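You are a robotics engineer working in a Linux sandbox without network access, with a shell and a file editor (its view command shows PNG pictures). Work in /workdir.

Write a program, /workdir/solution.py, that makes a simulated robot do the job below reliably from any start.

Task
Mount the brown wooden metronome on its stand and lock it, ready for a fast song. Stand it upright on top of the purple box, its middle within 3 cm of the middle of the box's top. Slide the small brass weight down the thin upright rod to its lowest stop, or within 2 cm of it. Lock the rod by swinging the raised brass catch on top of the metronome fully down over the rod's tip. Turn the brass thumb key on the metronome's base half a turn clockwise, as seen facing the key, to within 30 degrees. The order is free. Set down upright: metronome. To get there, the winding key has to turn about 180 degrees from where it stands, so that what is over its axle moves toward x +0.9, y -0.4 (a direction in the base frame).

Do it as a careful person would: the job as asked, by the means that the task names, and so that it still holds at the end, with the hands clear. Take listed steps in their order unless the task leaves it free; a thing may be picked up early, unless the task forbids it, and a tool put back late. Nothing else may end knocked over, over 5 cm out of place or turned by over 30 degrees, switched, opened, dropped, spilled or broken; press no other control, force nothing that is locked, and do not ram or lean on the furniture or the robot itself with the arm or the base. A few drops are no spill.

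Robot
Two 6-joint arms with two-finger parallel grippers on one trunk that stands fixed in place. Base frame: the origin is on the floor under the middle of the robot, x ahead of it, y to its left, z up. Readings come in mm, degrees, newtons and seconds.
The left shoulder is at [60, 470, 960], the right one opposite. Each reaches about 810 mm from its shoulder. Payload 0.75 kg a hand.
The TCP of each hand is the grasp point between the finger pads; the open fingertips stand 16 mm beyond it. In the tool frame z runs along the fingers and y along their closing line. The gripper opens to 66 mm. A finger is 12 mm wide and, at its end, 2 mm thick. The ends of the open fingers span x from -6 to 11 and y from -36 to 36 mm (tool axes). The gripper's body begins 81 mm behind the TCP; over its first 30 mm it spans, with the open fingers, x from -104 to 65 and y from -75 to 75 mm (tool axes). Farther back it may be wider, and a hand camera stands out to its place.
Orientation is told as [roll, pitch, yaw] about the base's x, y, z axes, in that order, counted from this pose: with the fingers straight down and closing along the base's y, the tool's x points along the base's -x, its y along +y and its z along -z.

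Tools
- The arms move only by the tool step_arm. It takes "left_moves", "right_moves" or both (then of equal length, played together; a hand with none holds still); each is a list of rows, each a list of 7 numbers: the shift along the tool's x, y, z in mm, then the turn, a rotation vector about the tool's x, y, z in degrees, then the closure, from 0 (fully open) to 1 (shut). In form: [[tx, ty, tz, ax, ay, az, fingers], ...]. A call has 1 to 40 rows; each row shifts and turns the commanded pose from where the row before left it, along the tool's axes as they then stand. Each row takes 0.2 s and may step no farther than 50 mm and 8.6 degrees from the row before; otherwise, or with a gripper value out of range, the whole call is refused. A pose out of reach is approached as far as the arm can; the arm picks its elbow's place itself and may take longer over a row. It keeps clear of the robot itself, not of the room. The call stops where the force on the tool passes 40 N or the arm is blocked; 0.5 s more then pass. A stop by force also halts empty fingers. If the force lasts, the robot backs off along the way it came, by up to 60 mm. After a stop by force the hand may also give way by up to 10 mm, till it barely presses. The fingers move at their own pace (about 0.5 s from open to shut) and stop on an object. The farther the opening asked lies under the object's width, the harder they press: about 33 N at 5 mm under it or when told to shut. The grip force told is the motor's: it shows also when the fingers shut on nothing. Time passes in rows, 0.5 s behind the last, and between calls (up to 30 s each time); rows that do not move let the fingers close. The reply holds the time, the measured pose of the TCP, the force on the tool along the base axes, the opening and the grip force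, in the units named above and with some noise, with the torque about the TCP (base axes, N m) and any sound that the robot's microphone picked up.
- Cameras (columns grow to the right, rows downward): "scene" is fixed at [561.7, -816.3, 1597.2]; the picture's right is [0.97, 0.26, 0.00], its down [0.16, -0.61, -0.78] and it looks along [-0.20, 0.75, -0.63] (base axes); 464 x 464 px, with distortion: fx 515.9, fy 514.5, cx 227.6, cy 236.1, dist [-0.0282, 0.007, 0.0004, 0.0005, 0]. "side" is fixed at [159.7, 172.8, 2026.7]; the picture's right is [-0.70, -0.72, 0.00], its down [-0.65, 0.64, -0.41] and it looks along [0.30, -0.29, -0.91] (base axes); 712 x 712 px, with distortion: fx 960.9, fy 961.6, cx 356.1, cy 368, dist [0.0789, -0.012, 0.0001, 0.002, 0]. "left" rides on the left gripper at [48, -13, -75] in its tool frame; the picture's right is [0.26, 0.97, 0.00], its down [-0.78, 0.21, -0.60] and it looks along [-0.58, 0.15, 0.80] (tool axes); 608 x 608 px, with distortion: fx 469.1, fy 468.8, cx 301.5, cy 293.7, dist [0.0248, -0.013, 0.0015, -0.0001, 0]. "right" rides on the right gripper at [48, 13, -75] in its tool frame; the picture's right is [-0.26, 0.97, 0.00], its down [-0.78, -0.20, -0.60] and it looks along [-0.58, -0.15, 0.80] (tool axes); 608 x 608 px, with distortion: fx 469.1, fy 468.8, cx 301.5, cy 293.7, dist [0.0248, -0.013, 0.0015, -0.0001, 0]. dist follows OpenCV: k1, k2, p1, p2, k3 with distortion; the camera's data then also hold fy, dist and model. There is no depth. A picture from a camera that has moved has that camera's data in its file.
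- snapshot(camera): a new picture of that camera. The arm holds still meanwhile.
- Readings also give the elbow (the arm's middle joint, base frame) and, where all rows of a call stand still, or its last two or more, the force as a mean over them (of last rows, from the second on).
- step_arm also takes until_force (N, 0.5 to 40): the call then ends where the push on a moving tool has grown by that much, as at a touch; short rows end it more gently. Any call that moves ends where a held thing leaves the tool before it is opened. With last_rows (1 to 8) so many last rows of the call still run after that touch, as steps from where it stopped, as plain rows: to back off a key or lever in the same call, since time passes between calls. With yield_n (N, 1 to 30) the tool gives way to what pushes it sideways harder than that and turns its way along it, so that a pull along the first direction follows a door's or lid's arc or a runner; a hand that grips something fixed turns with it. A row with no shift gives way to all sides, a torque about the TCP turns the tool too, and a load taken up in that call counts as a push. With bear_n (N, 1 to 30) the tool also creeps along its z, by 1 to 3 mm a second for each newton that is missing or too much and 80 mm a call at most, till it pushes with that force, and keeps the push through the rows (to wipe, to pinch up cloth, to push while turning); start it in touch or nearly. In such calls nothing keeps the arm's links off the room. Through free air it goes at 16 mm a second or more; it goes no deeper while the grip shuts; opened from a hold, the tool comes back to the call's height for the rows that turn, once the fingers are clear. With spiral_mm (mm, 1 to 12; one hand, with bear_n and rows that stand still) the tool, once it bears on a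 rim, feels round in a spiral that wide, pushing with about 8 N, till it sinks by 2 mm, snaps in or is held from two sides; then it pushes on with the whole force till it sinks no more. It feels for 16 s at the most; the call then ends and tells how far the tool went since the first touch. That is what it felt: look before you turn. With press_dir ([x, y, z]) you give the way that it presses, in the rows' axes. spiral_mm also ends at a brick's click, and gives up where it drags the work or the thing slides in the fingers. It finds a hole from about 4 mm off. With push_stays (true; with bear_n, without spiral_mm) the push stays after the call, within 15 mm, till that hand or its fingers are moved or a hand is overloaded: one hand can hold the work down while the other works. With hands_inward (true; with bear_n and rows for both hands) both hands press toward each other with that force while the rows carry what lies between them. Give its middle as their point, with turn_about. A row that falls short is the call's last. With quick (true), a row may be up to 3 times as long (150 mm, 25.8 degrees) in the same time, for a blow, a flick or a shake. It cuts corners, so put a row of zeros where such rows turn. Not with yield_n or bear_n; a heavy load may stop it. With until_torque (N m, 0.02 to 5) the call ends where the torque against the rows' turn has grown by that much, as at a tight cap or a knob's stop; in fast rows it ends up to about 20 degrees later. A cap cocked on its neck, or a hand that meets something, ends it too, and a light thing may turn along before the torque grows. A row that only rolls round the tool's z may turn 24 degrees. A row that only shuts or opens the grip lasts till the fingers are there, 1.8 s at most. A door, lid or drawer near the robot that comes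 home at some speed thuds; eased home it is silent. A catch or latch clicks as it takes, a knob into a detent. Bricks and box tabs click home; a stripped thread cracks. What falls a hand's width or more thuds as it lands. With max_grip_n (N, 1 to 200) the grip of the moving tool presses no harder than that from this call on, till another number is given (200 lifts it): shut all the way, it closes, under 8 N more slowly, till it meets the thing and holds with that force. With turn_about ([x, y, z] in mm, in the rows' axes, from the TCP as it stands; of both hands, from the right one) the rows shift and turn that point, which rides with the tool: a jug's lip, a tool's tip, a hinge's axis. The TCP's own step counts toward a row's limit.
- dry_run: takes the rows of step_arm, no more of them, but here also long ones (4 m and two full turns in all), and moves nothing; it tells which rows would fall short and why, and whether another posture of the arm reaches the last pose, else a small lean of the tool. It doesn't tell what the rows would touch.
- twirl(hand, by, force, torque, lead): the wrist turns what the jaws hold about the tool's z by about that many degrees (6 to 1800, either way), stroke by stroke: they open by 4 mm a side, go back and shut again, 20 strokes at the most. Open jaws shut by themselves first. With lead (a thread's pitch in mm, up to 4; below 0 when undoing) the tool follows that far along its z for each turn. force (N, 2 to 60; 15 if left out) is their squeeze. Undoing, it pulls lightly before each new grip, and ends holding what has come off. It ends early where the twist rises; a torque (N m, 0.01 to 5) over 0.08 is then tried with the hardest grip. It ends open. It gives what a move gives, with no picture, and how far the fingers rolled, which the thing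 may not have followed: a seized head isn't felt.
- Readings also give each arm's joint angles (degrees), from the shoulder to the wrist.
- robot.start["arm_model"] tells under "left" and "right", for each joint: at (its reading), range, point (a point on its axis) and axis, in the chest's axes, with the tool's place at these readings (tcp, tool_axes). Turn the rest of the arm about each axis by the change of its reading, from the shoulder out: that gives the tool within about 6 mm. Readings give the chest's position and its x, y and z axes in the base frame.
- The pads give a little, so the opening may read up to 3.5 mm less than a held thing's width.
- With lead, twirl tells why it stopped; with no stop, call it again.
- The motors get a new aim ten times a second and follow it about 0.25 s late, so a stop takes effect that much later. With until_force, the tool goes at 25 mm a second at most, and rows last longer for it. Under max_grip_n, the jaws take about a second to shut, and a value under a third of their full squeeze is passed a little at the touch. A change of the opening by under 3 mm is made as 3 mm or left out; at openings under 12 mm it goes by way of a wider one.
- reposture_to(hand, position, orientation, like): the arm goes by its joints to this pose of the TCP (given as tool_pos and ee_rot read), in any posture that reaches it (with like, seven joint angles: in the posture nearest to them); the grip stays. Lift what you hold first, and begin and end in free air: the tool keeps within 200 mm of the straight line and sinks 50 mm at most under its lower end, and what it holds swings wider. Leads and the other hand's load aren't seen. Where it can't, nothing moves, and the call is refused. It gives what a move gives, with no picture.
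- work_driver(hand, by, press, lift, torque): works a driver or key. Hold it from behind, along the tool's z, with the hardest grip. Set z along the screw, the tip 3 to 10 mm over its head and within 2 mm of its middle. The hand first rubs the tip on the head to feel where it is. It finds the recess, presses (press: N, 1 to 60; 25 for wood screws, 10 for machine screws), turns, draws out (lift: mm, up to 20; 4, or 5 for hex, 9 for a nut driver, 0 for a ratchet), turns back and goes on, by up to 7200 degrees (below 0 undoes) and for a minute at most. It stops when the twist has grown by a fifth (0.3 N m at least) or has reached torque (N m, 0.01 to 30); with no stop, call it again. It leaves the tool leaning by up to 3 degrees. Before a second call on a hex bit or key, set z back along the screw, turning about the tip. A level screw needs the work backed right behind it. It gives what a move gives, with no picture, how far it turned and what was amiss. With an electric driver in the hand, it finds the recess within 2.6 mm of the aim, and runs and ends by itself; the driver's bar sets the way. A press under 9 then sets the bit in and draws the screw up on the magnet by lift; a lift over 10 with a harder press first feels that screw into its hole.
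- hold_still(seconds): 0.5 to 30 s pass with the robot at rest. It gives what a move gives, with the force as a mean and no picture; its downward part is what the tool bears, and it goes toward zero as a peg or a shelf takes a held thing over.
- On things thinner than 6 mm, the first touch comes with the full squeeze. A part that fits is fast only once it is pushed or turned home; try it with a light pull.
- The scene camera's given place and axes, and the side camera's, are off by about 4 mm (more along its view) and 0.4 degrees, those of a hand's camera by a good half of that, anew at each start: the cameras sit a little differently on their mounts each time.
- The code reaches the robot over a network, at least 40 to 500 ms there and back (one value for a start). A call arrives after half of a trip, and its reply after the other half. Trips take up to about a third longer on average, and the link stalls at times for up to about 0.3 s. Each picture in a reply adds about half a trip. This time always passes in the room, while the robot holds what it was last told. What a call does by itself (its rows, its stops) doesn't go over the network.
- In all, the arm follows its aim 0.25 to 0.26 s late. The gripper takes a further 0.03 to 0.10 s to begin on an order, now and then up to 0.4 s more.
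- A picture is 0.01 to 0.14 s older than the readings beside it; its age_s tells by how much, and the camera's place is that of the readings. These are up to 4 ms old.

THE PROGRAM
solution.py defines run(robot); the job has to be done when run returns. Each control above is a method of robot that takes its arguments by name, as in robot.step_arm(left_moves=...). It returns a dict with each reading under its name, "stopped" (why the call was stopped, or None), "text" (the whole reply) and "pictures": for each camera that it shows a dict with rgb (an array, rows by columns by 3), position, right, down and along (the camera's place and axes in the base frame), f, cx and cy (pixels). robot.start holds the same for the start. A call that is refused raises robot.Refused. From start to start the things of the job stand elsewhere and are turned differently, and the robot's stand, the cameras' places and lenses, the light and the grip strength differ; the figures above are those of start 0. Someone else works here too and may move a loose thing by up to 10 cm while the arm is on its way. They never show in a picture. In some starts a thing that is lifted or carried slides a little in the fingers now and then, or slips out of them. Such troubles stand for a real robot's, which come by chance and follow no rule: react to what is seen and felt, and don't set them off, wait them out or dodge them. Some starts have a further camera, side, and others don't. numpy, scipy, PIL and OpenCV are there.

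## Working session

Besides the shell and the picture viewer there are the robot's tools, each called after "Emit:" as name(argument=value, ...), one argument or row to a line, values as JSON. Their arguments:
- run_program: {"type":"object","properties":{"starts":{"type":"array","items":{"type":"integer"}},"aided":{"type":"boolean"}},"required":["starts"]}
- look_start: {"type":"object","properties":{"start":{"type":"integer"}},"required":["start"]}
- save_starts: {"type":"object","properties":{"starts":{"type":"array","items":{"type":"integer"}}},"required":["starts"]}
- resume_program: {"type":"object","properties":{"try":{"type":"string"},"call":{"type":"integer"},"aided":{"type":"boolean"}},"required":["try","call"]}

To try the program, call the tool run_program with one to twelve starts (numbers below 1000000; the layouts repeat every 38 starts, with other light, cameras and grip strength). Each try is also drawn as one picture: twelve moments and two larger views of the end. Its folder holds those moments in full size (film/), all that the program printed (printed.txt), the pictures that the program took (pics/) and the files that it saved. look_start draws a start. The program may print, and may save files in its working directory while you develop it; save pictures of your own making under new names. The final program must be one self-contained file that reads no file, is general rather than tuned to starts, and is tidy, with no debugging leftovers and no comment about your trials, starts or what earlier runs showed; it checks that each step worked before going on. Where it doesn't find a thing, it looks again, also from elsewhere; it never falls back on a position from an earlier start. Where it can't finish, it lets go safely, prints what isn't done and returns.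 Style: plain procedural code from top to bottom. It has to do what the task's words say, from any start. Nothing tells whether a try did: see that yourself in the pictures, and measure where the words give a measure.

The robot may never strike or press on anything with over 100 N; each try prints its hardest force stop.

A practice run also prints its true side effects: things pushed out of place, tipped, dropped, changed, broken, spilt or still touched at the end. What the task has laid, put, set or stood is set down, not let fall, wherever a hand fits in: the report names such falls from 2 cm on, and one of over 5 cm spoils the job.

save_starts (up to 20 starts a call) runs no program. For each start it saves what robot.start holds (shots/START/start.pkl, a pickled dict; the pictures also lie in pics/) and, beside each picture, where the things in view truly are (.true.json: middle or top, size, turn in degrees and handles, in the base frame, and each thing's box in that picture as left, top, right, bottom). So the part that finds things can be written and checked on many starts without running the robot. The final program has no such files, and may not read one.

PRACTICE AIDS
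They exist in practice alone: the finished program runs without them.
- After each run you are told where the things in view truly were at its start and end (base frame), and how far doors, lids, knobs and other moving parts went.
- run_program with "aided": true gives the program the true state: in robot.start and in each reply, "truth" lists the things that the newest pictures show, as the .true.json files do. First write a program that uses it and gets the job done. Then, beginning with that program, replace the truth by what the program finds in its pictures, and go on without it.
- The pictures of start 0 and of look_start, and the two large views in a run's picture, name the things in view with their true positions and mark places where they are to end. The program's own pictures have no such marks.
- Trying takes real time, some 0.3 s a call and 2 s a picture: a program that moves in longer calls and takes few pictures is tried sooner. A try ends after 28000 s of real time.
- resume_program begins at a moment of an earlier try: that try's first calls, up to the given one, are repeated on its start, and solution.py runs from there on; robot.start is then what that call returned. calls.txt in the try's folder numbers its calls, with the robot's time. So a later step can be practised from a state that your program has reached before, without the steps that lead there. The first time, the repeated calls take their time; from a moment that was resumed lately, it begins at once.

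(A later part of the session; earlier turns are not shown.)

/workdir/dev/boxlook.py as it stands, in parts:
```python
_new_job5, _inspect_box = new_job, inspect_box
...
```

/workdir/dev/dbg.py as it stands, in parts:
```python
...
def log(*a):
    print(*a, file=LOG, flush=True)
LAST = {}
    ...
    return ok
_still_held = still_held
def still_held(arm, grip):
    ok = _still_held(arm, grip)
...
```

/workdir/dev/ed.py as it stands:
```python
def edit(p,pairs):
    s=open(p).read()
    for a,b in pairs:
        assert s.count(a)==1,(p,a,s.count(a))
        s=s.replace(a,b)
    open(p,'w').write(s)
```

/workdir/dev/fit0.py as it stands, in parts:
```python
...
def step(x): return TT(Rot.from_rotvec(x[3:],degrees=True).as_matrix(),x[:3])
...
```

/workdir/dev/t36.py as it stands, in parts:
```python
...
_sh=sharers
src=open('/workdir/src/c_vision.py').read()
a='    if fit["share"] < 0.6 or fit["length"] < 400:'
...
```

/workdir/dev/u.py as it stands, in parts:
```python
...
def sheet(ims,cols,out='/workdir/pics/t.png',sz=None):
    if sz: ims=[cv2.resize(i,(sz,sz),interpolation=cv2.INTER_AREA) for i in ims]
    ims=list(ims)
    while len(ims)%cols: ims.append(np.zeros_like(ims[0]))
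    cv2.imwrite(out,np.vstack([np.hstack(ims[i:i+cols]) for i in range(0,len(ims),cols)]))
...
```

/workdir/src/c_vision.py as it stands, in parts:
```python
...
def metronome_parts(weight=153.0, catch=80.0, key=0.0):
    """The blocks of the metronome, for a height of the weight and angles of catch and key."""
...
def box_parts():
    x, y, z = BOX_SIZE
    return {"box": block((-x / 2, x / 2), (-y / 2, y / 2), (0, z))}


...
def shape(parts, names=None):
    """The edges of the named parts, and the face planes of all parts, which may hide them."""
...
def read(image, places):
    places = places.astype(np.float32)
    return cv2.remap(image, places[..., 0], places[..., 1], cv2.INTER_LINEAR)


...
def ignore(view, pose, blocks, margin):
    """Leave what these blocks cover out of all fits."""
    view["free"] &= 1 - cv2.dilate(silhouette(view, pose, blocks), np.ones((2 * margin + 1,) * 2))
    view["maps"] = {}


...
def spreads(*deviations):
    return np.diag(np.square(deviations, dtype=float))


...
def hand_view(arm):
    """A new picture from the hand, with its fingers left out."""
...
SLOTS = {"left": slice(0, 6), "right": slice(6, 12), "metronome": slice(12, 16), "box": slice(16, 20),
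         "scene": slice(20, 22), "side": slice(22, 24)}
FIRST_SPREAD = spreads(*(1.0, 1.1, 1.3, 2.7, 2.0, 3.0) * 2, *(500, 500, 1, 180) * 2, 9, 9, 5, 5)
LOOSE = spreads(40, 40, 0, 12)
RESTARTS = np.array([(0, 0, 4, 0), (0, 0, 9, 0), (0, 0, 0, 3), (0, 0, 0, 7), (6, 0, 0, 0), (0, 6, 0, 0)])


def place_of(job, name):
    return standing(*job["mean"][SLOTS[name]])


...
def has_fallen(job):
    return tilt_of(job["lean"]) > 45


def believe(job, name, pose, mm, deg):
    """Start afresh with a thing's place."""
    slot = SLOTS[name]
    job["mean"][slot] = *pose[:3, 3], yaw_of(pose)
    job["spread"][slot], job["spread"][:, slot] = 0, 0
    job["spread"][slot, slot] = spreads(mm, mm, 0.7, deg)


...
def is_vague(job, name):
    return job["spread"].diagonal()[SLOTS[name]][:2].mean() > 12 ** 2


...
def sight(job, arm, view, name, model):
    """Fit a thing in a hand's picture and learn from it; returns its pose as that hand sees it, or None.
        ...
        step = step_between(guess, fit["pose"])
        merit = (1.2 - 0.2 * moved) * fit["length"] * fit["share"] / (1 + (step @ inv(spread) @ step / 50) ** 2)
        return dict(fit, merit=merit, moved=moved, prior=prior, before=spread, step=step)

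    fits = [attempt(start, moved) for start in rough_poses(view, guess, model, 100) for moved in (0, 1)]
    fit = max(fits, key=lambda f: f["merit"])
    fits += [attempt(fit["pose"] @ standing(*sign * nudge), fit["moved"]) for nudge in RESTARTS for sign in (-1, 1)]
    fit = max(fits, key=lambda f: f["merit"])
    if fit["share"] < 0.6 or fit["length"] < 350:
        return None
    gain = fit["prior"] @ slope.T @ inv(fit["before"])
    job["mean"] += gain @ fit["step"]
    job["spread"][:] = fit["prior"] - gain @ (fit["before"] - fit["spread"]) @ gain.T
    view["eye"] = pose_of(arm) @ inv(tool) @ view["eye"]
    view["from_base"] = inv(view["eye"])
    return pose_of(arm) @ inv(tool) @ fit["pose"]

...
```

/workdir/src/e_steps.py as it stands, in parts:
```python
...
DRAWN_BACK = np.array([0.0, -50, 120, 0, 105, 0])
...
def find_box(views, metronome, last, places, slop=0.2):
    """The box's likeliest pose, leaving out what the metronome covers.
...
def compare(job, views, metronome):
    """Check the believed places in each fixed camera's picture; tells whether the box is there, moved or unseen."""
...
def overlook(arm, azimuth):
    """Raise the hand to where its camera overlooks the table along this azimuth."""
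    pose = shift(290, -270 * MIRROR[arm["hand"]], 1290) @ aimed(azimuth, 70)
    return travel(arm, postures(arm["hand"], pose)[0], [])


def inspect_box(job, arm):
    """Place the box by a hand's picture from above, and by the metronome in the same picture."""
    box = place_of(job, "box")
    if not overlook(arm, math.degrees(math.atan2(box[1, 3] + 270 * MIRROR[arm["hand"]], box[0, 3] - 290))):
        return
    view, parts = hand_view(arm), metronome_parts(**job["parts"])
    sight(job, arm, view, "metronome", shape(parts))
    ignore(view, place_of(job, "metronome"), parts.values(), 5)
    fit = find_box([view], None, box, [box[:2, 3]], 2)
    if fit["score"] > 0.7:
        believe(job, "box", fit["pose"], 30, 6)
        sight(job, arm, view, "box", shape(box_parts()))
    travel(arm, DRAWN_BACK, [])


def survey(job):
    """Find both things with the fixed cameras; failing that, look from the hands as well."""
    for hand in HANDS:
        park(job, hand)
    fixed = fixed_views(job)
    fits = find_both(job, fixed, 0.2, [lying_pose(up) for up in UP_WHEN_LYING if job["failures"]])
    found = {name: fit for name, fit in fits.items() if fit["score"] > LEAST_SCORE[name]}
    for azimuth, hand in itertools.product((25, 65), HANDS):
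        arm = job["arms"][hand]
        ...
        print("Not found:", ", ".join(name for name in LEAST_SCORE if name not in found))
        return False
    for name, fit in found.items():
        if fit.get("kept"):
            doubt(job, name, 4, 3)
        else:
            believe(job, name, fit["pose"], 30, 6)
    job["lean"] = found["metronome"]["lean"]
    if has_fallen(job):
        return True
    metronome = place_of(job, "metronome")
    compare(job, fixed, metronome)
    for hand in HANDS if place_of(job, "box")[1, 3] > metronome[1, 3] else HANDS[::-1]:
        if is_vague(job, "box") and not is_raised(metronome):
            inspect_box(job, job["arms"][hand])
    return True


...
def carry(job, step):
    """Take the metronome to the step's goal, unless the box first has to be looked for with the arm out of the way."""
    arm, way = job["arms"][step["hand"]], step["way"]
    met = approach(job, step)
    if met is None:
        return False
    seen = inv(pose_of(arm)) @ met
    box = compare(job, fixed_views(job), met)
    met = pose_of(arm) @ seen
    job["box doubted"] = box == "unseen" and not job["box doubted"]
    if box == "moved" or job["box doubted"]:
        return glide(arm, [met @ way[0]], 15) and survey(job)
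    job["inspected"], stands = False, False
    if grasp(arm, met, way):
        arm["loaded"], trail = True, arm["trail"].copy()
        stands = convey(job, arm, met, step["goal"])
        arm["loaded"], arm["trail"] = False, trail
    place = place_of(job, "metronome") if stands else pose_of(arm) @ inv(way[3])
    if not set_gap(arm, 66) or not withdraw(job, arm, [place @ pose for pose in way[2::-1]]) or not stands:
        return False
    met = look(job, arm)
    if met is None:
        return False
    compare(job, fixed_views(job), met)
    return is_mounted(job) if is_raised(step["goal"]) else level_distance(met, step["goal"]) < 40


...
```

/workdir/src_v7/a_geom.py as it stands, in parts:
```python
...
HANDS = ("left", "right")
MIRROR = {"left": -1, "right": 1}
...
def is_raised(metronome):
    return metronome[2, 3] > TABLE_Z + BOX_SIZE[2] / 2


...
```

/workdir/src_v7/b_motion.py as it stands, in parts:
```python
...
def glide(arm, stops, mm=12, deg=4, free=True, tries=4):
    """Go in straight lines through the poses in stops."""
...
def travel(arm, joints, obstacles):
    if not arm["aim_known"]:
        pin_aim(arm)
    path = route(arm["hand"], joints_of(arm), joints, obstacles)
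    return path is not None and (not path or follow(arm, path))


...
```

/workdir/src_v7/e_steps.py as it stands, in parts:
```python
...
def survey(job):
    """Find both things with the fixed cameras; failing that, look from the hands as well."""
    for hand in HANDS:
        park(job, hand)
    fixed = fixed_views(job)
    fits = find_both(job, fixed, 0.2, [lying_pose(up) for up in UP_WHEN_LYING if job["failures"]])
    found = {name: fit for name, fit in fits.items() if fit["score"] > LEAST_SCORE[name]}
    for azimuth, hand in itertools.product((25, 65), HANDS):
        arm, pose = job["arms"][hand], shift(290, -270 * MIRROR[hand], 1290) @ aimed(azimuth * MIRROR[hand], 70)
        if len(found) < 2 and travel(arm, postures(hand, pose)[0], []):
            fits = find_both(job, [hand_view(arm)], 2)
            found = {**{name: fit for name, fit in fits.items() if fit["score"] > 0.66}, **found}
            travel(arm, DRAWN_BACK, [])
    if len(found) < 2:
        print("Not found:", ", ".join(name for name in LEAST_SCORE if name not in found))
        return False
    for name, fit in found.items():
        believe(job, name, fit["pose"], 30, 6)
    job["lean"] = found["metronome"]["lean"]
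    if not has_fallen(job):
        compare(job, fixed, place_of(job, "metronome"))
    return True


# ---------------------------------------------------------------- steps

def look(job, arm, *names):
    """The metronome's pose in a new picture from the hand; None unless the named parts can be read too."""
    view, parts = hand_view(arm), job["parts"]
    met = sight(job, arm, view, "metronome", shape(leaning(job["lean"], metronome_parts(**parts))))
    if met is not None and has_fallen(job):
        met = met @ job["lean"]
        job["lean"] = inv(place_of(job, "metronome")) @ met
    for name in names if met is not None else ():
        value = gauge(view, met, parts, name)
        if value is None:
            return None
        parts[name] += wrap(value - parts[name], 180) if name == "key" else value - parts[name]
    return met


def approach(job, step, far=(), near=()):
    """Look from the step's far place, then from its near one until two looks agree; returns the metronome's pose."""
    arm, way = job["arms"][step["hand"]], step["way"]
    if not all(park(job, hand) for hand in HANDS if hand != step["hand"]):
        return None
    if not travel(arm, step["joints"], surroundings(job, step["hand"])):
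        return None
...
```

Emit:
run_program(
  starts=[254,224,255,230,145,256,261,269],
  aided=true,
)

```text
start 254: the program ran to its end; ended at 26 s after 11 calls; force stops 0; side effects: none; picture: runs/046_start254/film.png
truly, at the start (base frame, mm): metronome middle [471.0, -83.0, 993.0], turned -9.0 degrees; pedal box middle [482.0, 84.0, 912.0], turned 7.0 degrees; metronome weight middle [467.0, -111.0, 1033.0], slid to 45.0 (shut 0.0, open 90.0); metronome catch middle [468.0, -99.0, 1119.0], turned to 80.0 degrees (shut 0.0, open 80.0); winding key middle [486.0, -149.0, 910.0], turned to -0.0 degrees (shut 0.0, open 360.0); metronome pendulum middle [467.0, -110.0, 1018.0], turned to 0.0 degrees (shut -28.0, open 28.0)
truly, at the end (base frame, mm): metronome middle [471.0, -83.0, 993.0], turned -9.0 degrees; pedal box middle [482.0, 84.0, 912.0], turned 7.0 degrees; metronome weight middle [467.0, -111.0, 1033.0], slid to 45.0 (shut 0.0, open 90.0); metronome catch middle [468.0, -99.0, 1119.0], turned to 80.0 degrees (shut 0.0, open 80.0); winding key middle [486.0, -149.0, 910.0], turned to -0.0 degrees (shut 0.0, open 360.0)
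truly, parts that move: metronome weight slides from 0 (shut) to 90 (open) mm: 45 at the start, 45 to 45 on the way, 45 at the end; metronome catch turns from 0 (shut) to 80 (open) degrees: 80 at the start, 80 to 80 on the way, 80 at the end; winding key turns from 0 (shut) to 360 (open) degrees: -0 at the start, -0 to -0 on the way, -0 at the end; metronome pendulum turns from -28 (shut) to 28 (open) degrees: 0 at the start, 0 to 0 on the way, 0 at the end
before left box err [-4. 36.] met err [-1.  5.] rel [-3. 30.] yaw 1 std [23.8 23.8  0.7  5.1]
   hand fit 0.95 False [482.  77.]
after  left box err [7. 2.] met err [-1.  5.] rel [ 8. -4.] yaw 4 std [14.  15.6  0.7  2.7]
before right box err [7. 2.] met err [-1.  5.] rel [ 8. -4.] yaw 4 std [14.  15.6  0.7  2.7]
   hand fit 0.87 True [483.  92.]
after  right box err [1. 8.] met err [-0.  5.] rel [2. 3.] yaw -0 std [30.  30.   0.7  6. ]
survey box err [1. 8.] met err [-0.  5.] rel [2. 3.] yaw -0 std [30.  30.   0.7  6. ]

start 224: the program ran to its end; ended at 17 s after 8 calls; force stops 0; side effects: none; picture: runs/046_start224/film.png
truly, at the start (base frame, mm): metronome middle [384.0, -115.0, 993.0], turned -116.0 degrees; pedal box middle [431.0, 95.0, 912.0], turned 43.0 degrees; metronome weight middle [359.0, -103.0, 1033.0], slid to 45.0 (shut 0.0, open 90.0); metronome catch middle [369.0, -108.0, 1119.0], turned to 80.0 degrees (shut 0.0, open 80.0); winding key middle [317.0, -110.0, 910.0], turned to -0.0 degrees (shut 0.0, open 360.0); metronome pendulum middle [360.0, -103.0, 1018.0], turned to 0.0 degrees (shut -28.0, open 28.0)
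truly, at the end (base frame, mm): metronome middle [384.0, -115.0, 993.0], turned -116.0 degrees; pedal box middle [431.0, 95.0, 912.0], turned 43.0 degrees; metronome weight middle [359.0, -103.0, 1033.0], slid to 45.0 (shut 0.0, open 90.0); metronome catch middle [369.0, -108.0, 1119.0], turned to 80.0 degrees (shut 0.0, open 80.0); winding key middle [317.0, -110.0, 910.0], turned to -0.0 degrees (shut 0.0, open 360.0); metronome pendulum middle [360.0, -103.0, 1018.0], turned to 0.0 degrees (shut -28.0, open 28.0)
truly, parts that move: metronome weight slides from 0 (shut) to 90 (open) mm: 45 at the start, 45 to 45 on the way, 45 at the end; metronome catch turns from 0 (shut) to 80 (open) degrees: 80 at the start, 80 to 80 on the way, 80 at the end; winding key turns from 0 (shut) to 360 (open) degrees: -0 at the start, -0 to -0 on the way, -0 at the end; metronome pendulum turns from -28 (shut) to 28 (open) degrees: 0 at the start, 0 to 0 on the way, 0 at the end
survey box err [10. -9.] met err [ 9. -8.] rel [ 1. -1.] yaw -0 std [10.4 10.4  0.7  2.9]
before left box err [11. 19.] met err [ 9. -8.] rel [ 2. 27.] yaw -0 std [30.  30.   0.7  6. ]
   hand fit 0.96 False [464.  94.]
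after  left box err [25.  4.] met err [ 9. -8.] rel [16. 12.] yaw 4 std [15.5 15.4  0.7  2.7]

start 255: the program ran to its end; ended at 17 s after 8 calls; force stops 0; side effects: none; picture: runs/046_start255/film.png
truly, at the start (base frame, mm): metronome middle [541.0, 50.0, 993.0], turned -39.0 degrees; pedal box middle [497.0, 204.0, 912.0], turned 91.0 degrees; metronome weight middle [523.0, 28.0, 1033.0], slid to 45.0 (shut 0.0, open 90.0); metronome catch middle [531.0, 37.0, 1119.0], turned to 80.0 degrees (shut 0.0, open 80.0); winding key middle [521.0, -14.0, 910.0], turned to -0.0 degrees (shut 0.0, open 360.0)
truly, at the end (base frame, mm): metronome middle [541.0, 50.0, 993.0], turned -39.0 degrees; pedal box middle [497.0, 204.0, 912.0], turned 91.0 degrees; metronome weight middle [523.0, 28.0, 1033.0], slid to 45.0 (shut 0.0, open 90.0); metronome catch middle [531.0, 37.0, 1119.0], turned to 80.0 degrees (shut 0.0, open 80.0); winding key middle [521.0, -14.0, 910.0], turned to -0.0 degrees (shut 0.0, open 360.0)
truly, parts that move: metronome weight slides from 0 (shut) to 90 (open) mm: 45 at the start, 45 to 45 on the way, 45 at the end; metronome catch turns from 0 (shut) to 80 (open) degrees: 80 at the start, 80 to 80 on the way, 80 at the end; winding key turns from 0 (shut) to 360 (open) degrees: -0 at the start, -0 to -0 on the way, -0 at the end; metronome pendulum turns from -28 (shut) to 28 (open) degrees: 0 at the start, 0 to 0 on the way, 0 at the end
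survey box err [ 3. -7.] met err [ 6. -7.] rel [-2.  1.] yaw 1 std [9.6 9.6 0.7 2.7]
before left box err [-17.  13.] met err [ 6. -7.] rel [-23.  20.] yaw 1 std [30.  30.   0.7  6. ]
   hand fit 0.9 False [502. 199.]
after  left box err [ 3. -3.] met err [ 3. -4.] rel [0. 1.] yaw -1 std [6.3 7.7 0.7 1.3]

start 230: the program ran to its end; ended at 23 s after 11 calls; force stops 0; side effects: none; picture: runs/046_start230/film.png
truly, at the start (base frame, mm): metronome middle [459.0, 6.0, 993.0], turned -99.0 degrees; pedal box middle [625.0, -15.0, 912.0], turned 19.0 degrees; metronome weight middle [431.0, 10.0, 1033.0], slid to 45.0 (shut 0.0, open 90.0); metronome catch middle [443.0, 9.0, 1119.0], turned to 80.0 degrees (shut 0.0, open 80.0); winding key middle [394.0, -9.0, 910.0], turned to -0.0 degrees (shut 0.0, open 360.0)
truly, at the end (base frame, mm): metronome middle [459.0, 6.0, 993.0], turned -99.0 degrees; pedal box middle [625.0, -15.0, 912.0], turned 19.0 degrees; metronome weight middle [431.0, 10.0, 1033.0], slid to 45.0 (shut 0.0, open 90.0); metronome catch middle [443.0, 9.0, 1119.0], turned to 80.0 degrees (shut 0.0, open 80.0); winding key middle [394.0, -9.0, 910.0], turned to -0.0 degrees (shut 0.0, open 360.0)
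truly, parts that move: metronome weight slides from 0 (shut) to 90 (open) mm: 45 at the start, 45 to 45 on the way, 45 at the end; metronome catch turns from 0 (shut) to 80 (open) degrees: 80 at the start, 80 to 80 on the way, 80 at the end; winding key turns from 0 (shut) to 360 (open) degrees: -0 at the start, -0 to -0 on the way, -0 at the end; metronome pendulum turns from -28 (shut) to 28 (open) degrees: 0 at the start, 0 to 0 on the way, 0 at the end
before right box err [3. 4.] met err [-1.  5.] rel [ 4. -0.] yaw 1 std [26.  26.   0.7  5.5]
   hand fit 0.91 True [629. -11.]
after  right box err [4. 4.] met err [-0.  2.] rel [4. 2.] yaw 0 std [30.  30.   0.7  6. ]
before left box err [4. 4.] met err [-0.  2.] rel [4. 2.] yaw 0 std [30.  30.   0.7  6. ]
   hand fit 0.96 True [628. -16.]
after  left box err [ 3. -1.] met err [1. 1.] rel [ 2. -2.] yaw -0 std [30.  30.   0.7  6. ]
survey box err [ 3. -1.] met err [1. 1.] rel [ 2. -2.] yaw -0 std [30.  30.   0.7  6. ]

start 145: the program ran to its end; ended at 19 s after 8 calls; force stops 0; side effects: none; picture: runs/046_start145/film.png
truly, at the start (base frame, mm): metronome middle [505.0, -20.0, 993.0], turned 25.0 degrees; pedal box middle [550.0, 382.0, 912.0], turned -178.0 degrees; metronome weight middle [517.0, -45.0, 1033.0], slid to 45.0 (shut 0.0, open 90.0); metronome catch middle [512.0, -35.0, 1119.0], turned to 80.0 degrees (shut 0.0, open 80.0); winding key middle [554.0, -66.0, 910.0], turned to -0.0 degrees (shut 0.0, open 360.0)
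truly, at the end (base frame, mm): metronome middle [505.0, -20.0, 993.0], turned 25.0 degrees; pedal box middle [550.0, 382.0, 912.0], turned -178.0 degrees; metronome weight middle [517.0, -45.0, 1033.0], slid to 45.0 (shut 0.0, open 90.0); metronome catch middle [512.0, -35.0, 1119.0], turned to 80.0 degrees (shut 0.0, open 80.0); winding key middle [554.0, -66.0, 910.0], turned to -0.0 degrees (shut 0.0, open 360.0)
truly, parts that move: metronome weight slides from 0 (shut) to 90 (open) mm: 45 at the start, 45 to 45 on the way, 45 at the end; metronome catch turns from 0 (shut) to 80 (open) degrees: 80 at the start, 80 to 80 on the way, 80 at the end; winding key turns from 0 (shut) to 360 (open) degrees: -0 at the start, -0 to -0 on the way, -0 at the end
survey box err [  5. -15.] met err [ 6. -8.] rel [-1. -6.] yaw -0 std [9.3 9.3 0.7 2.7]
before left box err [24.  6.] met err [ 6. -8.] rel [18. 14.] yaw -0 std [30.  30.   0.7  6. ]
   hand fit 0.96 False [552. 414.]
after  left box err [-8. 24.] met err [ 6. -8.] rel [-15.  32.] yaw 4 std [ 9.9 16.   0.7  2.7]

start 256: the program ran to its end; ended at 19 s after 8 calls; force stops 0; side effects: none; picture: runs/046_start256/film.png
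truly, at the start (base frame, mm): metronome middle [373.0, 37.0, 993.0], turned -137.0 degrees; pedal box middle [677.0, 83.0, 912.0], turned 167.0 degrees; metronome weight middle [354.0, 58.0, 1033.0], slid to 45.0 (shut 0.0, open 90.0); metronome catch middle [362.0, 49.0, 1119.0], turned to 80.0 degrees (shut 0.0, open 80.0); winding key middle [312.0, 66.0, 910.0], turned to -0.0 degrees (shut 0.0, open 360.0); metronome pendulum middle [355.0, 57.0, 1018.0], turned to 0.0 degrees (shut -28.0, open 28.0)
truly, at the end (base frame, mm): metronome middle [373.0, 37.0, 993.0], turned -137.0 degrees; pedal box middle [677.0, 83.0, 912.0], turned 167.0 degrees; metronome weight middle [354.0, 58.0, 1033.0], slid to 45.0 (shut 0.0, open 90.0); metronome catch middle [362.0, 49.0, 1119.0], turned to 80.0 degrees (shut 0.0, open 80.0); winding key middle [312.0, 66.0, 910.0], turned to -0.0 degrees (shut 0.0, open 360.0)
truly, parts that move: metronome weight slides from 0 (shut) to 90 (open) mm: 45 at the start, 45 to 45 on the way, 45 at the end; metronome catch turns from 0 (shut) to 80 (open) degrees: 80 at the start, 80 to 80 on the way, 80 at the end; winding key turns from 0 (shut) to 360 (open) degrees: -0 at the start, -0 to -0 on the way, -0 at the end; metronome pendulum turns from -28 (shut) to 28 (open) degrees: 0 at the start, 0 to 0 on the way, 0 at the end
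survey box err [ 21. -15.] met err [ 14. -13.] rel [ 7. -2.] yaw 0 std [9.3 9.3 0.7 2.7]
before left box err [ -3. -30.] met err [ 14. -13.] rel [-17. -17.] yaw 0 std [30.  30.   0.7  6. ]
   hand fit 0.89 False [695.  68.]
after  left box err [ 18. -15.] met err [ 11. -11.] rel [ 6. -4.] yaw 0 std [30.  30.   0.7  6. ]

start 261: the program ran to its end; ended at 19 s after 8 calls; force stops 0; side effects: none; picture: runs/046_start261/film.png
truly, at the start (base frame, mm): metronome middle [353.0, -22.0, 993.0], turned 96.0 degrees; pedal box middle [502.0, -12.0, 912.0], turned 93.0 degrees; metronome weight middle [381.0, -19.0, 1033.0], slid to 45.0 (shut 0.0, open 90.0); metronome catch middle [369.0, -20.0, 1119.0], turned to 80.0 degrees (shut 0.0, open 80.0); winding key middle [412.0, 9.0, 910.0], turned to -0.0 degrees (shut 0.0, open 360.0)
truly, at the end (base frame, mm): metronome middle [353.0, -22.0, 993.0], turned 96.0 degrees; pedal box middle [502.0, -12.0, 912.0], turned 93.0 degrees; metronome weight middle [381.0, -19.0, 1033.0], slid to 45.0 (shut 0.0, open 90.0); metronome catch middle [369.0, -20.0, 1119.0], turned to 80.0 degrees (shut 0.0, open 80.0); winding key middle [412.0, 9.0, 910.0], turned to -0.0 degrees (shut 0.0, open 360.0)
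truly, parts that move: metronome weight slides from 0 (shut) to 90 (open) mm: 45 at the start, 45 to 45 on the way, 45 at the end; metronome catch turns from 0 (shut) to 80 (open) degrees: 80 at the start, 80 to 80 on the way, 80 at the end; winding key turns from 0 (shut) to 360 (open) degrees: -0 at the start, -0 to -0 on the way, -0 at the end; metronome pendulum turns from -28 (shut) to 28 (open) degrees: 0 at the start, 0 to 0 on the way, 0 at the end
survey box err [-8. -6.] met err [-8. -6.] rel [0. 0.] yaw 0 std [9.3 9.3 0.7 2.7]
before left box err [-29.  13.] met err [-8. -6.] rel [-21.  19.] yaw 0 std [30.  30.   0.7  6. ]
   hand fit 0.9 False [495. -21.]
after  left box err [-10.  -4.] met err [-8. -1.] rel [-2. -3.] yaw -3 std [8.7 9.1 0.7 1.6]

start 269: the program ran to its end; ended at 16 s after 8 calls; force stops 0; side effects: none; picture: runs/046_start269/film.png
truly, at the start (base frame, mm): metronome middle [491.0, -171.0, 993.0], turned 120.0 degrees; pedal box middle [452.0, -13.0, 912.0], turned -88.0 degrees; metronome weight middle [515.0, -157.0, 1033.0], slid to 45.0 (shut 0.0, open 90.0); metronome catch middle [505.0, -163.0, 1119.0], turned to 80.0 degrees (shut 0.0, open 80.0); winding key middle [532.0, -118.0, 910.0], turned to -0.0 degrees (shut 0.0, open 360.0); metronome pendulum middle [514.0, -157.0, 1018.0], turned to 0.0 degrees (shut -28.0, open 28.0)
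truly, at the end (base frame, mm): metronome middle [491.0, -171.0, 993.0], turned 120.0 degrees; pedal box middle [452.0, -13.0, 912.0], turned -88.0 degrees; metronome weight middle [515.0, -157.0, 1033.0], slid to 45.0 (shut 0.0, open 90.0); metronome catch middle [505.0, -163.0, 1119.0], turned to 80.0 degrees (shut 0.0, open 80.0); winding key middle [532.0, -118.0, 910.0], turned to -0.0 degrees (shut 0.0, open 360.0)
truly, parts that move: metronome weight slides from 0 (shut) to 90 (open) mm: 45 at the start, 45 to 45 on the way, 45 at the end; metronome catch turns from 0 (shut) to 80 (open) degrees: 80 at the start, 80 to 80 on the way, 80 at the end; winding key turns from 0 (shut) to 360 (open) degrees: -0 at the start, -0 to -0 on the way, -0 at the end; metronome pendulum turns from -28 (shut) to 28 (open) degrees: 0 at the start, 0 to 0 on the way, 0 at the end
survey box err [5. 1.] met err [6. 2.] rel [-1. -1.] yaw -1 std [9.3 9.3 0.7 2.7]
before left box err [-15.  20.] met err [6. 2.] rel [-21.  19.] yaw -1 std [30.  30.   0.7  6. ]
   hand fit 0.95 False [457. -15.]
after  left box err [2. 1.] met err [4. 1.] rel [-2.  1.] yaw -0 std [7.9 7.9 0.7 1.3]
```

```bash
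cd /workdir && grep -h "^sight" runs/046_*/log.txt | cut -c1-150; cd dev; python - <<'PY'
exec(open('u.py').read())
fs=sorted(glob.glob('/workdir/runs/046_*/pics/0*_left.png')+glob.glob('/workdir/runs/046_*/pics/0*_right.png'))
fs=[f for f in fs if '/000_' not in f]
sheet([(255*(cv2.imread(f)/255.)**.7).astype(np.uint8) for f in fs],5,sz=300)
PY
```

```text
sight #7 0.00/0 FAILED
sight #7 0.93/505 change [-3.3 -2.6  2.2  0.9 -0.7 -0.1] off [-0.1 -0.4 -0.4  1.2  0.6  0.3] at [542. 406. 880.   6.]
sight #7 0.86/213 moved FAILED
sight #7 0.81/397 change [-1.   3.9  5.9 -0.9 -0.3 -0. ] off [-0.   0.2  0.2  0.2  0.5  0.3] at [456.  99. 880.  47.]
sight #7 0.83/694 change [ 22.   10.4 -23.8  -0.1  -2.9   0.3] off [ 0.2 -0.5 -0.8  2.  -1.   0.9] at [459.   8. 880. -99.]
sight #7 0.86/293 FAILED
sight #10 0.86/556 change [17.3 -3.1  2.3 -0.9 -1.8 -0.5] off [ 0.  -0.3 -0.2 -2.1  0.6 -1.4] at [460.   7. 880. -99.]
sight #10 0.91/281 FAILED
sight #7 0.81/218 FAILED
sight #7 0.86/437 change [ 2.8  3.1 -0.2 -0.8  1.2  0.5] off [ 0.1 -0.  -0.  -1.2  0.  -1.5] at [489.  86. 880.  11.]
sight #10 0.83/1156 change [ 3.6  3.3 -3.  -0.  -0.   0.6] off [ 0.  -0.4 -0.3  0.   0.6  0.3] at [471. -78. 880.  -9.]
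sight #10 0.94/238 FAILED
sight #7 0.79/443 change [-4.5 -4.7  2.6 -1.2 -0.2  0.2] off [ 0.1  0.3  0.1 -1.1 -0.2 -1.2] at [545.  45. 880. -39.]
sight #7 0.93/485 change [ 0.9  1.2  0.4 -0.1  0.2 -0. ] off [ 0.1  0.3 -0.  -1.1 -0.  -1.3] at [500. 201. 880.  90.]
sight #7 0.83/547 change [28.9 -6.9 13.1  0.9 -2.6 -1.4] off [-0.1  0.7  0.6 -3.1 -0.6 -0.8] at [ 384.   26.  880. -137.]
sight #7 0.72/295 FAILED
sight #7 0.86/581 change [-7.8 19.4  2.2  1.8  0.9 -2.7] off [ 0.  -0.1 -0.3 -2.4 -0.3 -0.5] at [346. -26. 880.  94.]
sight #7 0.85/395 change [ 2.2  1.7  3.8 -0.2  0.5 -0.4] off [ 0.1 -0.  -0.3 -2.6 -0.  -0.6] at [492. -16. 880.  90.]
sight #7 0.73/571 change [  7.5  -3.9 -16.6  -1.5  -1.4   0.8] off [-0.2 -0.2 -0.3  1.8 -0.4  1.7] at [ 495. -171.  880.  120.]
sight #7 0.92/420 change [ 2.3  1.6 -0.1 -0.2  0.1 -0.2] off [-0.2 -0.2 -0.4  1.9 -0.2  1.9] at [454. -12. 880.  92.]
```

View /workdir/pics/t.png

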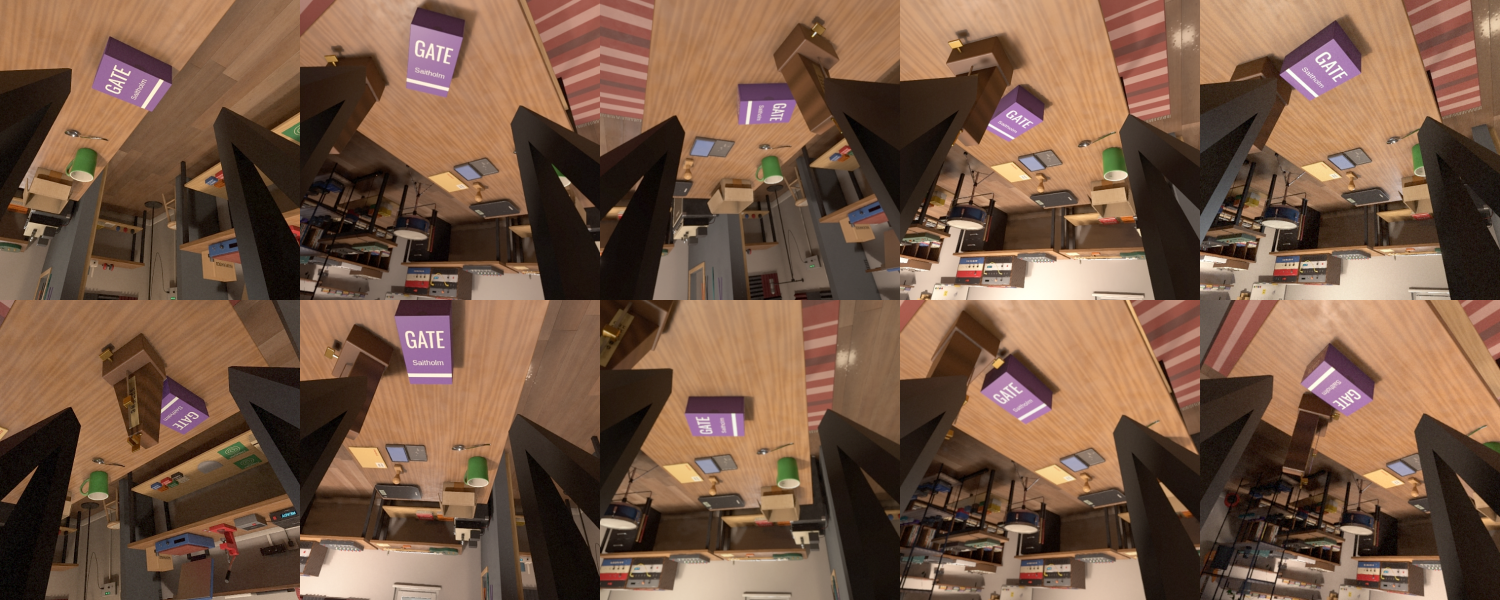

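```bash
cd /workdir/dev && python - <<'PY'
from ed import edit
edit('/workdir/src/c_vision.py',[
('''    if fit["share"] < 0.6 or fit["length"] < 350:''','''    if fit["share"] < 0.6 or fit["length"] < LEAST_OUTLINE[name]:'''),
('''LOOSE = spreads(40, 40, 0, 12)
''','''LOOSE = spreads(40, 40, 0, 12)
LEAST_OUTLINE = {"metronome": 350, "box": 200}
''')])
edit('/workdir/mk.sh',[('fit["length"] < 350:','fit["length"] < LEAST_OUTLINE[name]:')])
s=open('/workdir/src/e_steps.py').read()
a=s.index('def inspect_box'); b=s.index('def survey')
s=s[:a]+s[b:]
open('/workdir/src/e_steps.py','w').write(s)
edit('/workdir/src/e_steps.py',[
('''    if has_fallen(job):
        return True
    metronome = place_of(job, "metronome")
    compare(job, fixed, metronome)
    for hand in HANDS if place_of(job, "box")[1, 3] > metronome[1, 3] else HANDS[::-1]:
        if is_vague(job, "box") and not is_raised(metronome):
            inspect_box(job, job["arms"][hand])
    return True
''','''    if not has_fallen(job):
        compare(job, fixed, place_of(job, "metronome"))
    return True


def inspect_box(job, arm):
    """Place the box by a hand's picture from above; tells whether that picture shows it well."""
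    box, seen = place_of(job, "box"), False
    if overlook(arm, math.degrees(math.atan2(box[1, 3] + 270 * MIRROR[arm["hand"]], box[0, 3] - 290))):
        view, parts = hand_view(arm), metronome_parts(**job["parts"])
        sight(job, arm, view, "metronome", shape(parts))
        ignore(view, place_of(job, "metronome"), parts.values(), 5)
        fit = find_box([view], None, box, [box[:2, 3]], 2)
        if fit["score"] > 0.7:
            believe(job, "box", fit["pose"], 30, 6)
            seen = sight(job, arm, view, "box", shape(box_parts())) is not None
    return travel(arm, DRAWN_BACK, []) and seen


def find_box_anew(job, first):
    """Survey again, and if that leaves the box's place vague, look from this hand and then from the other."""
    if not survey(job):
        return False
    for hand in sorted(HANDS, key=lambda hand: hand != first):
        if not is_vague(job, "box") or inspect_box(job, job["arms"][hand]):
            break
    return True
'''),
('''    job["box doubted"] = box == "unseen" and not job["box doubted"]
    if box == "moved" or job["box doubted"]:
        return glide(arm, [met @ way[0]], 15) and survey(job)
''','''    job["box doubted"] = (box == "unseen" or is_vague(job, "box")) and not job["box doubted"]
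    if box == "moved" or job["box doubted"]:
        return glide(arm, [met @ way[0]], 15) and find_box_anew(job, step["hand"])
''')])
edit('/workdir/dev/dbg.py',[('''_still_held = still_held
''','''_inspect_box = inspect_box
def berr(job):
    b, m = (job["mean"][SLOTS[n]][:2] - LAST[k]["centre"][:2] for n, k in (("box", "pedal box"), ("metronome", "metronome")))
    return f"box err {b.round()} met err {m.round()} std {np.sqrt(job['spread'].diagonal()[SLOTS['box']]).round(1)}"
def inspect_box(job, arm):
    before = berr(job) if "pedal box" in LAST else ""
    ok = _inspect_box(job, arm)
    log("INSPECT", arm["hand"], ok, before, "->", before and berr(job))
    return ok
_still_held = still_held
''')])
PY
cd .. && ./mk.sh dev/dbg.py dev/emu.py
```

```text
(no output)
```

Emit:
run_program(
  starts=[254,224,230,145,227,144,143,253],
  aided=true,
)

```text
start 254: the program ran to its end; ended at 218 s after 81 calls; force stops 0; side effects: none; picture: runs/047_start254/film.png
truly, at the start (base frame, mm): metronome middle [471.0, -83.0, 993.0], turned -9.0 degrees; pedal box middle [482.0, 84.0, 912.0], turned 7.0 degrees; metronome weight middle [467.0, -111.0, 1033.0], slid to 45.0 (shut 0.0, open 90.0); metronome catch middle [468.0, -99.0, 1119.0], turned to 80.0 degrees (shut 0.0, open 80.0); winding key middle [486.0, -149.0, 910.0], turned to -0.0 degrees (shut 0.0, open 360.0); metronome pendulum middle [467.0, -110.0, 1018.0], turned to 0.0 degrees (shut -28.0, open 28.0)
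truly, at the end (base frame, mm): metronome middle [478.0, 77.0, 1058.0], turned -10.0 degrees; pedal box middle [482.0, 84.0, 912.0], turned 7.0 degrees; metronome weight middle [473.0, 50.0, 1053.0], slid to -0.0 (shut 0.0, open 90.0); metronome catch middle [473.0, 51.0, 1164.0], turned to -0.0 degrees (shut 0.0, open 80.0); winding key middle [491.0, 11.0, 975.0], turned to 178.5 degrees (shut 0.0, open 360.0)
truly, parts that move: metronome weight slides from 0 (shut) to 90 (open) mm: 45 at the start, -0 to 45 on the way, -0 at the end; metronome catch turns from 0 (shut) to 80 (open) degrees: 80 at the start, -0 to 80 on the way, -0 at the end; winding key turns from 0 (shut) to 360 (open) degrees: -0 at the start, -0 to 178.5 on the way, 178.5 at the end; metronome pendulum turns from -28 (shut) to 28 (open) degrees: 0 at the start, -0.4 to 0.4 on the way, 0.4 at the end
The catch step did not work; looking again.
Done.

start 224: the program ran to its end; ended at 200 s after 81 calls; force stops 0; side effects: none; picture: runs/047_start224/film.png
truly, at the start (base frame, mm): metronome middle [384.0, -115.0, 993.0], turned -116.0 degrees; pedal box middle [431.0, 95.0, 912.0], turned 43.0 degrees; metronome weight middle [359.0, -103.0, 1033.0], slid to 45.0 (shut 0.0, open 90.0); metronome catch middle [369.0, -108.0, 1119.0], turned to 80.0 degrees (shut 0.0, open 80.0); winding key middle [317.0, -110.0, 910.0], turned to -0.0 degrees (shut 0.0, open 360.0); metronome pendulum middle [360.0, -103.0, 1018.0], turned to 0.0 degrees (shut -28.0, open 28.0)
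truly, at the end (base frame, mm): metronome middle [432.0, 92.0, 1057.0], turned -42.0 degrees; pedal box middle [431.0, 95.0, 912.0], turned 43.0 degrees; metronome weight middle [414.0, 71.0, 1053.0], slid to -0.0 (shut 0.0, open 90.0); metronome catch middle [414.0, 72.0, 1164.0], turned to -0.0 degrees (shut 0.0, open 80.0); winding key middle [410.0, 29.0, 975.0], turned to 179.7 degrees (shut 0.0, open 360.0)
truly, parts that move: metronome weight slides from 0 (shut) to 90 (open) mm: 45 at the start, -0 to 45 on the way, -0 at the end; metronome catch turns from 0 (shut) to 80 (open) degrees: 80 at the start, -0 to 80 on the way, -0 at the end; winding key turns from 0 (shut) to 360 (open) degrees: -0 at the start, -0.1 to 179.7 on the way, 179.7 at the end; metronome pendulum turns from -28 (shut) to 28 (open) degrees: 0 at the start, -0.4 to 0.4 on the way, 0.4 at the end
The catch step did not work; looking again.
Done.

start 230: the program ran to its end; ended at 253 s after 104 calls; force stops 0; side effects: none; picture: runs/047_start230/film.png
truly, at the start (base frame, mm): metronome middle [459.0, 6.0, 993.0], turned -99.0 degrees; pedal box middle [625.0, -15.0, 912.0], turned 19.0 degrees; metronome weight middle [431.0, 10.0, 1033.0], slid to 45.0 (shut 0.0, open 90.0); metronome catch middle [443.0, 9.0, 1119.0], turned to 80.0 degrees (shut 0.0, open 80.0); winding key middle [394.0, -9.0, 910.0], turned to -0.0 degrees (shut 0.0, open 360.0)
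truly, at the end (base frame, mm): metronome middle [628.0, -16.0, 1057.0], turned -68.0 degrees; pedal box middle [625.0, -15.0, 912.0], turned 19.0 degrees; metronome weight middle [602.0, -27.0, 1053.0], slid to -0.0 (shut 0.0, open 90.0); metronome catch middle [603.0, -26.0, 1164.0], turned to -0.0 degrees (shut 0.0, open 80.0); winding key middle [579.0, -62.0, 975.0], turned to 179.9 degrees (shut 0.0, open 360.0)
truly, parts that move: metronome weight slides from 0 (shut) to 90 (open) mm: 45 at the start, -0 to 45 on the way, -0 at the end; metronome catch turns from 0 (shut) to 80 (open) degrees: 80 at the start, -0 to 80 on the way, -0 at the end; winding key turns from 0 (shut) to 360 (open) degrees: -0 at the start, -0 to 179.9 on the way, 179.9 at the end; metronome pendulum turns from -28 (shut) to 28 (open) degrees: 0 at the start, 0 to 0.4 on the way, 0.4 at the end
The catch step did not work; looking again.
Done.

start 145: the program ran to its end; ended at 370 s after 139 calls; force stops 0; side effects: none; picture: runs/047_start145/film.png
truly, at the start (base frame, mm): metronome middle [505.0, -20.0, 993.0], turned 25.0 degrees; pedal box middle [550.0, 382.0, 912.0], turned -178.0 degrees; metronome weight middle [517.0, -45.0, 1033.0], slid to 45.0 (shut 0.0, open 90.0); metronome catch middle [512.0, -35.0, 1119.0], turned to 80.0 degrees (shut 0.0, open 80.0); winding key middle [554.0, -66.0, 910.0], turned to -0.0 degrees (shut 0.0, open 360.0)
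truly, at the end (base frame, mm): metronome middle [552.0, 372.0, 1057.0], turned -77.0 degrees; pedal box middle [550.0, 382.0, 912.0], turned -178.0 degrees; metronome weight middle [525.0, 366.0, 1053.0], slid to -0.0 (shut 0.0, open 90.0); metronome catch middle [526.0, 366.0, 1164.0], turned to -0.0 degrees (shut 0.0, open 80.0); winding key middle [497.0, 334.0, 975.0], turned to 179.1 degrees (shut 0.0, open 360.0); metronome pendulum middle [526.0, 366.0, 1083.0], turned to 0.4 degrees (shut -28.0, open 28.0)
truly, parts that move: metronome weight slides from 0 (shut) to 90 (open) mm: 45 at the start, -0 to 45 on the way, -0 at the end; metronome catch turns from 0 (shut) to 80 (open) degrees: 80 at the start, -0 to 80 on the way, -0 at the end; winding key turns from 0 (shut) to 360 (open) degrees: -0 at the start, -0 to 179.1 on the way, 179.1 at the end; metronome pendulum turns from -28 (shut) to 28 (open) degrees: 0 at the start, -0.4 to 0.4 on the way, 0.4 at the end
The catch step did not work; looking again.
Done.

start 227: the program ran to its end; ended at 222 s after 88 calls; force stops 0; side effects: none; picture: runs/047_start227/film.png
truly, at the start (base frame, mm): metronome middle [372.0, -130.0, 993.0], turned 164.0 degrees; pedal box middle [587.0, -52.0, 912.0], turned 138.0 degrees; metronome weight middle [380.0, -103.0, 1033.0], slid to 45.0 (shut 0.0, open 90.0); metronome catch middle [377.0, -114.0, 1119.0], turned to 80.0 degrees (shut 0.0, open 80.0); winding key middle [365.0, -63.0, 910.0], turned to -0.0 degrees (shut 0.0, open 360.0); metronome pendulum middle [380.0, -104.0, 1018.0], turned to 0.0 degrees (shut -28.0, open 28.0)
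truly, at the end (base frame, mm): metronome middle [587.0, -53.0, 1057.0], turned -123.0 degrees; pedal box middle [587.0, -52.0, 912.0], turned 138.0 degrees; metronome weight middle [564.0, -38.0, 1053.0], slid to -0.0 (shut 0.0, open 90.0); metronome catch middle [565.0, -38.0, 1164.0], turned to -0.0 degrees (shut 0.0, open 80.0); winding key middle [521.0, -40.0, 975.0], turned to 179.2 degrees (shut 0.0, open 360.0)
truly, parts that move: metronome weight slides from 0 (shut) to 90 (open) mm: 45 at the start, -0 to 45 on the way, -0 at the end; metronome catch turns from 0 (shut) to 80 (open) degrees: 80 at the start, -0 to 80 on the way, -0 at the end; winding key turns from 0 (shut) to 360 (open) degrees: -0 at the start, -0.1 to 179.2 on the way, 179.2 at the end; metronome pendulum turns from -28 (shut) to 28 (open) degrees: 0 at the start, -0.2 to 0.4 on the way, 0.4 at the end
The catch step did not work; looking again.
The catch step did not work; looking again.
Done.

start 144: the program ran to its end; ended at 226 s after 84 calls; force stops 0; side effects: none; picture: runs/047_start144/film.png
truly, at the start (base frame, mm): metronome middle [388.0, -33.0, 993.0], turned -67.0 degrees; pedal box middle [548.0, 168.0, 912.0], turned -131.0 degrees; metronome weight middle [362.0, -44.0, 1033.0], slid to 45.0 (shut 0.0, open 90.0); metronome catch middle [373.0, -39.0, 1119.0], turned to 80.0 degrees (shut 0.0, open 80.0); winding key middle [340.0, -80.0, 910.0], turned to -0.0 degrees (shut 0.0, open 360.0); metronome pendulum middle [363.0, -43.0, 1018.0], turned to 0.0 degrees (shut -28.0, open 28.0)
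truly, at the end (base frame, mm): metronome middle [556.0, 169.0, 1057.0], turned -82.0 degrees; pedal box middle [548.0, 168.0, 912.0], turned -131.0 degrees; metronome weight middle [528.0, 164.0, 1053.0], slid to -0.0 (shut 0.0, open 90.0); metronome catch middle [529.0, 165.0, 1164.0], turned to -0.0 degrees (shut 0.0, open 80.0); winding key middle [498.0, 135.0, 975.0], turned to 179.1 degrees (shut 0.0, open 360.0)
truly, parts that move: metronome weight slides from 0 (shut) to 90 (open) mm: 45 at the start, -0 to 45 on the way, -0 at the end; metronome catch turns from 0 (shut) to 80 (open) degrees: 80 at the start, -0 to 80 on the way, -0 at the end; winding key turns from 0 (shut) to 360 (open) degrees: -0 at the start, -0 to 179.1 on the way, 179.1 at the end; metronome pendulum turns from -28 (shut) to 28 (open) degrees: 0 at the start, 0 to 0.4 on the way, 0.4 at the end
The catch step did not work; looking again.
Done.

start 143: the program ran to its end; ended at 312 s after 123 calls; force stops 0; side effects: none; picture: runs/047_start143/film.png
truly, at the start (base frame, mm): metronome middle [515.0, -126.0, 993.0], turned -178.0 degrees; pedal box middle [502.0, 219.0, 912.0], turned 61.0 degrees; metronome weight middle [514.0, -98.0, 1033.0], slid to 45.0 (shut 0.0, open 90.0); metronome catch middle [514.0, -110.0, 1119.0], turned to 80.0 degrees (shut 0.0, open 80.0); winding key middle [488.0, -65.0, 910.0], turned to -0.0 degrees (shut 0.0, open 360.0)
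truly, at the end (base frame, mm): metronome middle [499.0, 213.0, 1057.0], turned -94.0 degrees; pedal box middle [502.0, 219.0, 912.0], turned 61.0 degrees; metronome weight middle [471.0, 215.0, 1053.0], slid to -0.0 (shut 0.0, open 90.0); metronome catch middle [472.0, 215.0, 1164.0], turned to -0.0 degrees (shut 0.0, open 80.0); winding key middle [435.0, 193.0, 975.0], turned to 179.7 degrees (shut 0.0, open 360.0); metronome pendulum middle [472.0, 214.0, 1083.0], turned to 0.4 degrees (shut -28.0, open 28.0)
truly, parts that move: metronome weight slides from 0 (shut) to 90 (open) mm: 45 at the start, -0 to 45 on the way, -0 at the end; metronome catch turns from 0 (shut) to 80 (open) degrees: 80 at the start, -0 to 80 on the way, -0 at the end; winding key turns from 0 (shut) to 360 (open) degrees: -0 at the start, -0 to 179.7 on the way, 179.7 at the end; metronome pendulum turns from -28 (shut) to 28 (open) degrees: 0 at the start, -0.4 to 0.4 on the way, 0.4 at the end
The catch step did not work; looking again.
The carry step did not work; looking again.
Done.

start 253: the program ran to its end; ended at 238 s after 101 calls; force stops 0; side effects: none; picture: runs/047_start253/film.png
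truly, at the start (base frame, mm): metronome middle [409.0, -66.0, 993.0], turned -42.0 degrees; pedal box middle [612.0, 41.0, 912.0], turned -12.0 degrees; metronome weight middle [390.0, -87.0, 1033.0], slid to 45.0 (shut 0.0, open 90.0); metronome catch middle [398.0, -78.0, 1119.0], turned to 80.0 degrees (shut 0.0, open 80.0); winding key middle [386.0, -129.0, 910.0], turned to -0.0 degrees (shut 0.0, open 360.0); metronome pendulum middle [391.0, -86.0, 1018.0], turned to 0.0 degrees (shut -28.0, open 28.0)
truly, at the end (base frame, mm): metronome middle [612.0, 44.0, 1057.0], turned -103.0 degrees; pedal box middle [612.0, 41.0, 912.0], turned -12.0 degrees; metronome weight middle [585.0, 49.0, 1053.0], slid to -0.0 (shut 0.0, open 90.0); metronome catch middle [586.0, 50.0, 1164.0], turned to -0.0 degrees (shut 0.0, open 80.0); winding key middle [546.0, 33.0, 975.0], turned to 180.2 degrees (shut 0.0, open 360.0)
truly, parts that move: metronome weight slides from 0 (shut) to 90 (open) mm: 45 at the start, -0 to 45 on the way, -0 at the end; metronome catch turns from 0 (shut) to 80 (open) degrees: 80 at the start, -0 to 80 on the way, -0 at the end; winding key turns from 0 (shut) to 360 (open) degrees: -0 at the start, -0.1 to 180.2 on the way, 180.2 at the end; metronome pendulum turns from -28 (shut) to 28 (open) degrees: 0 at the start, -0.4 to 0.4 on the way, 0.4 at the end
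The catch step did not work; looking again.
Done.
```

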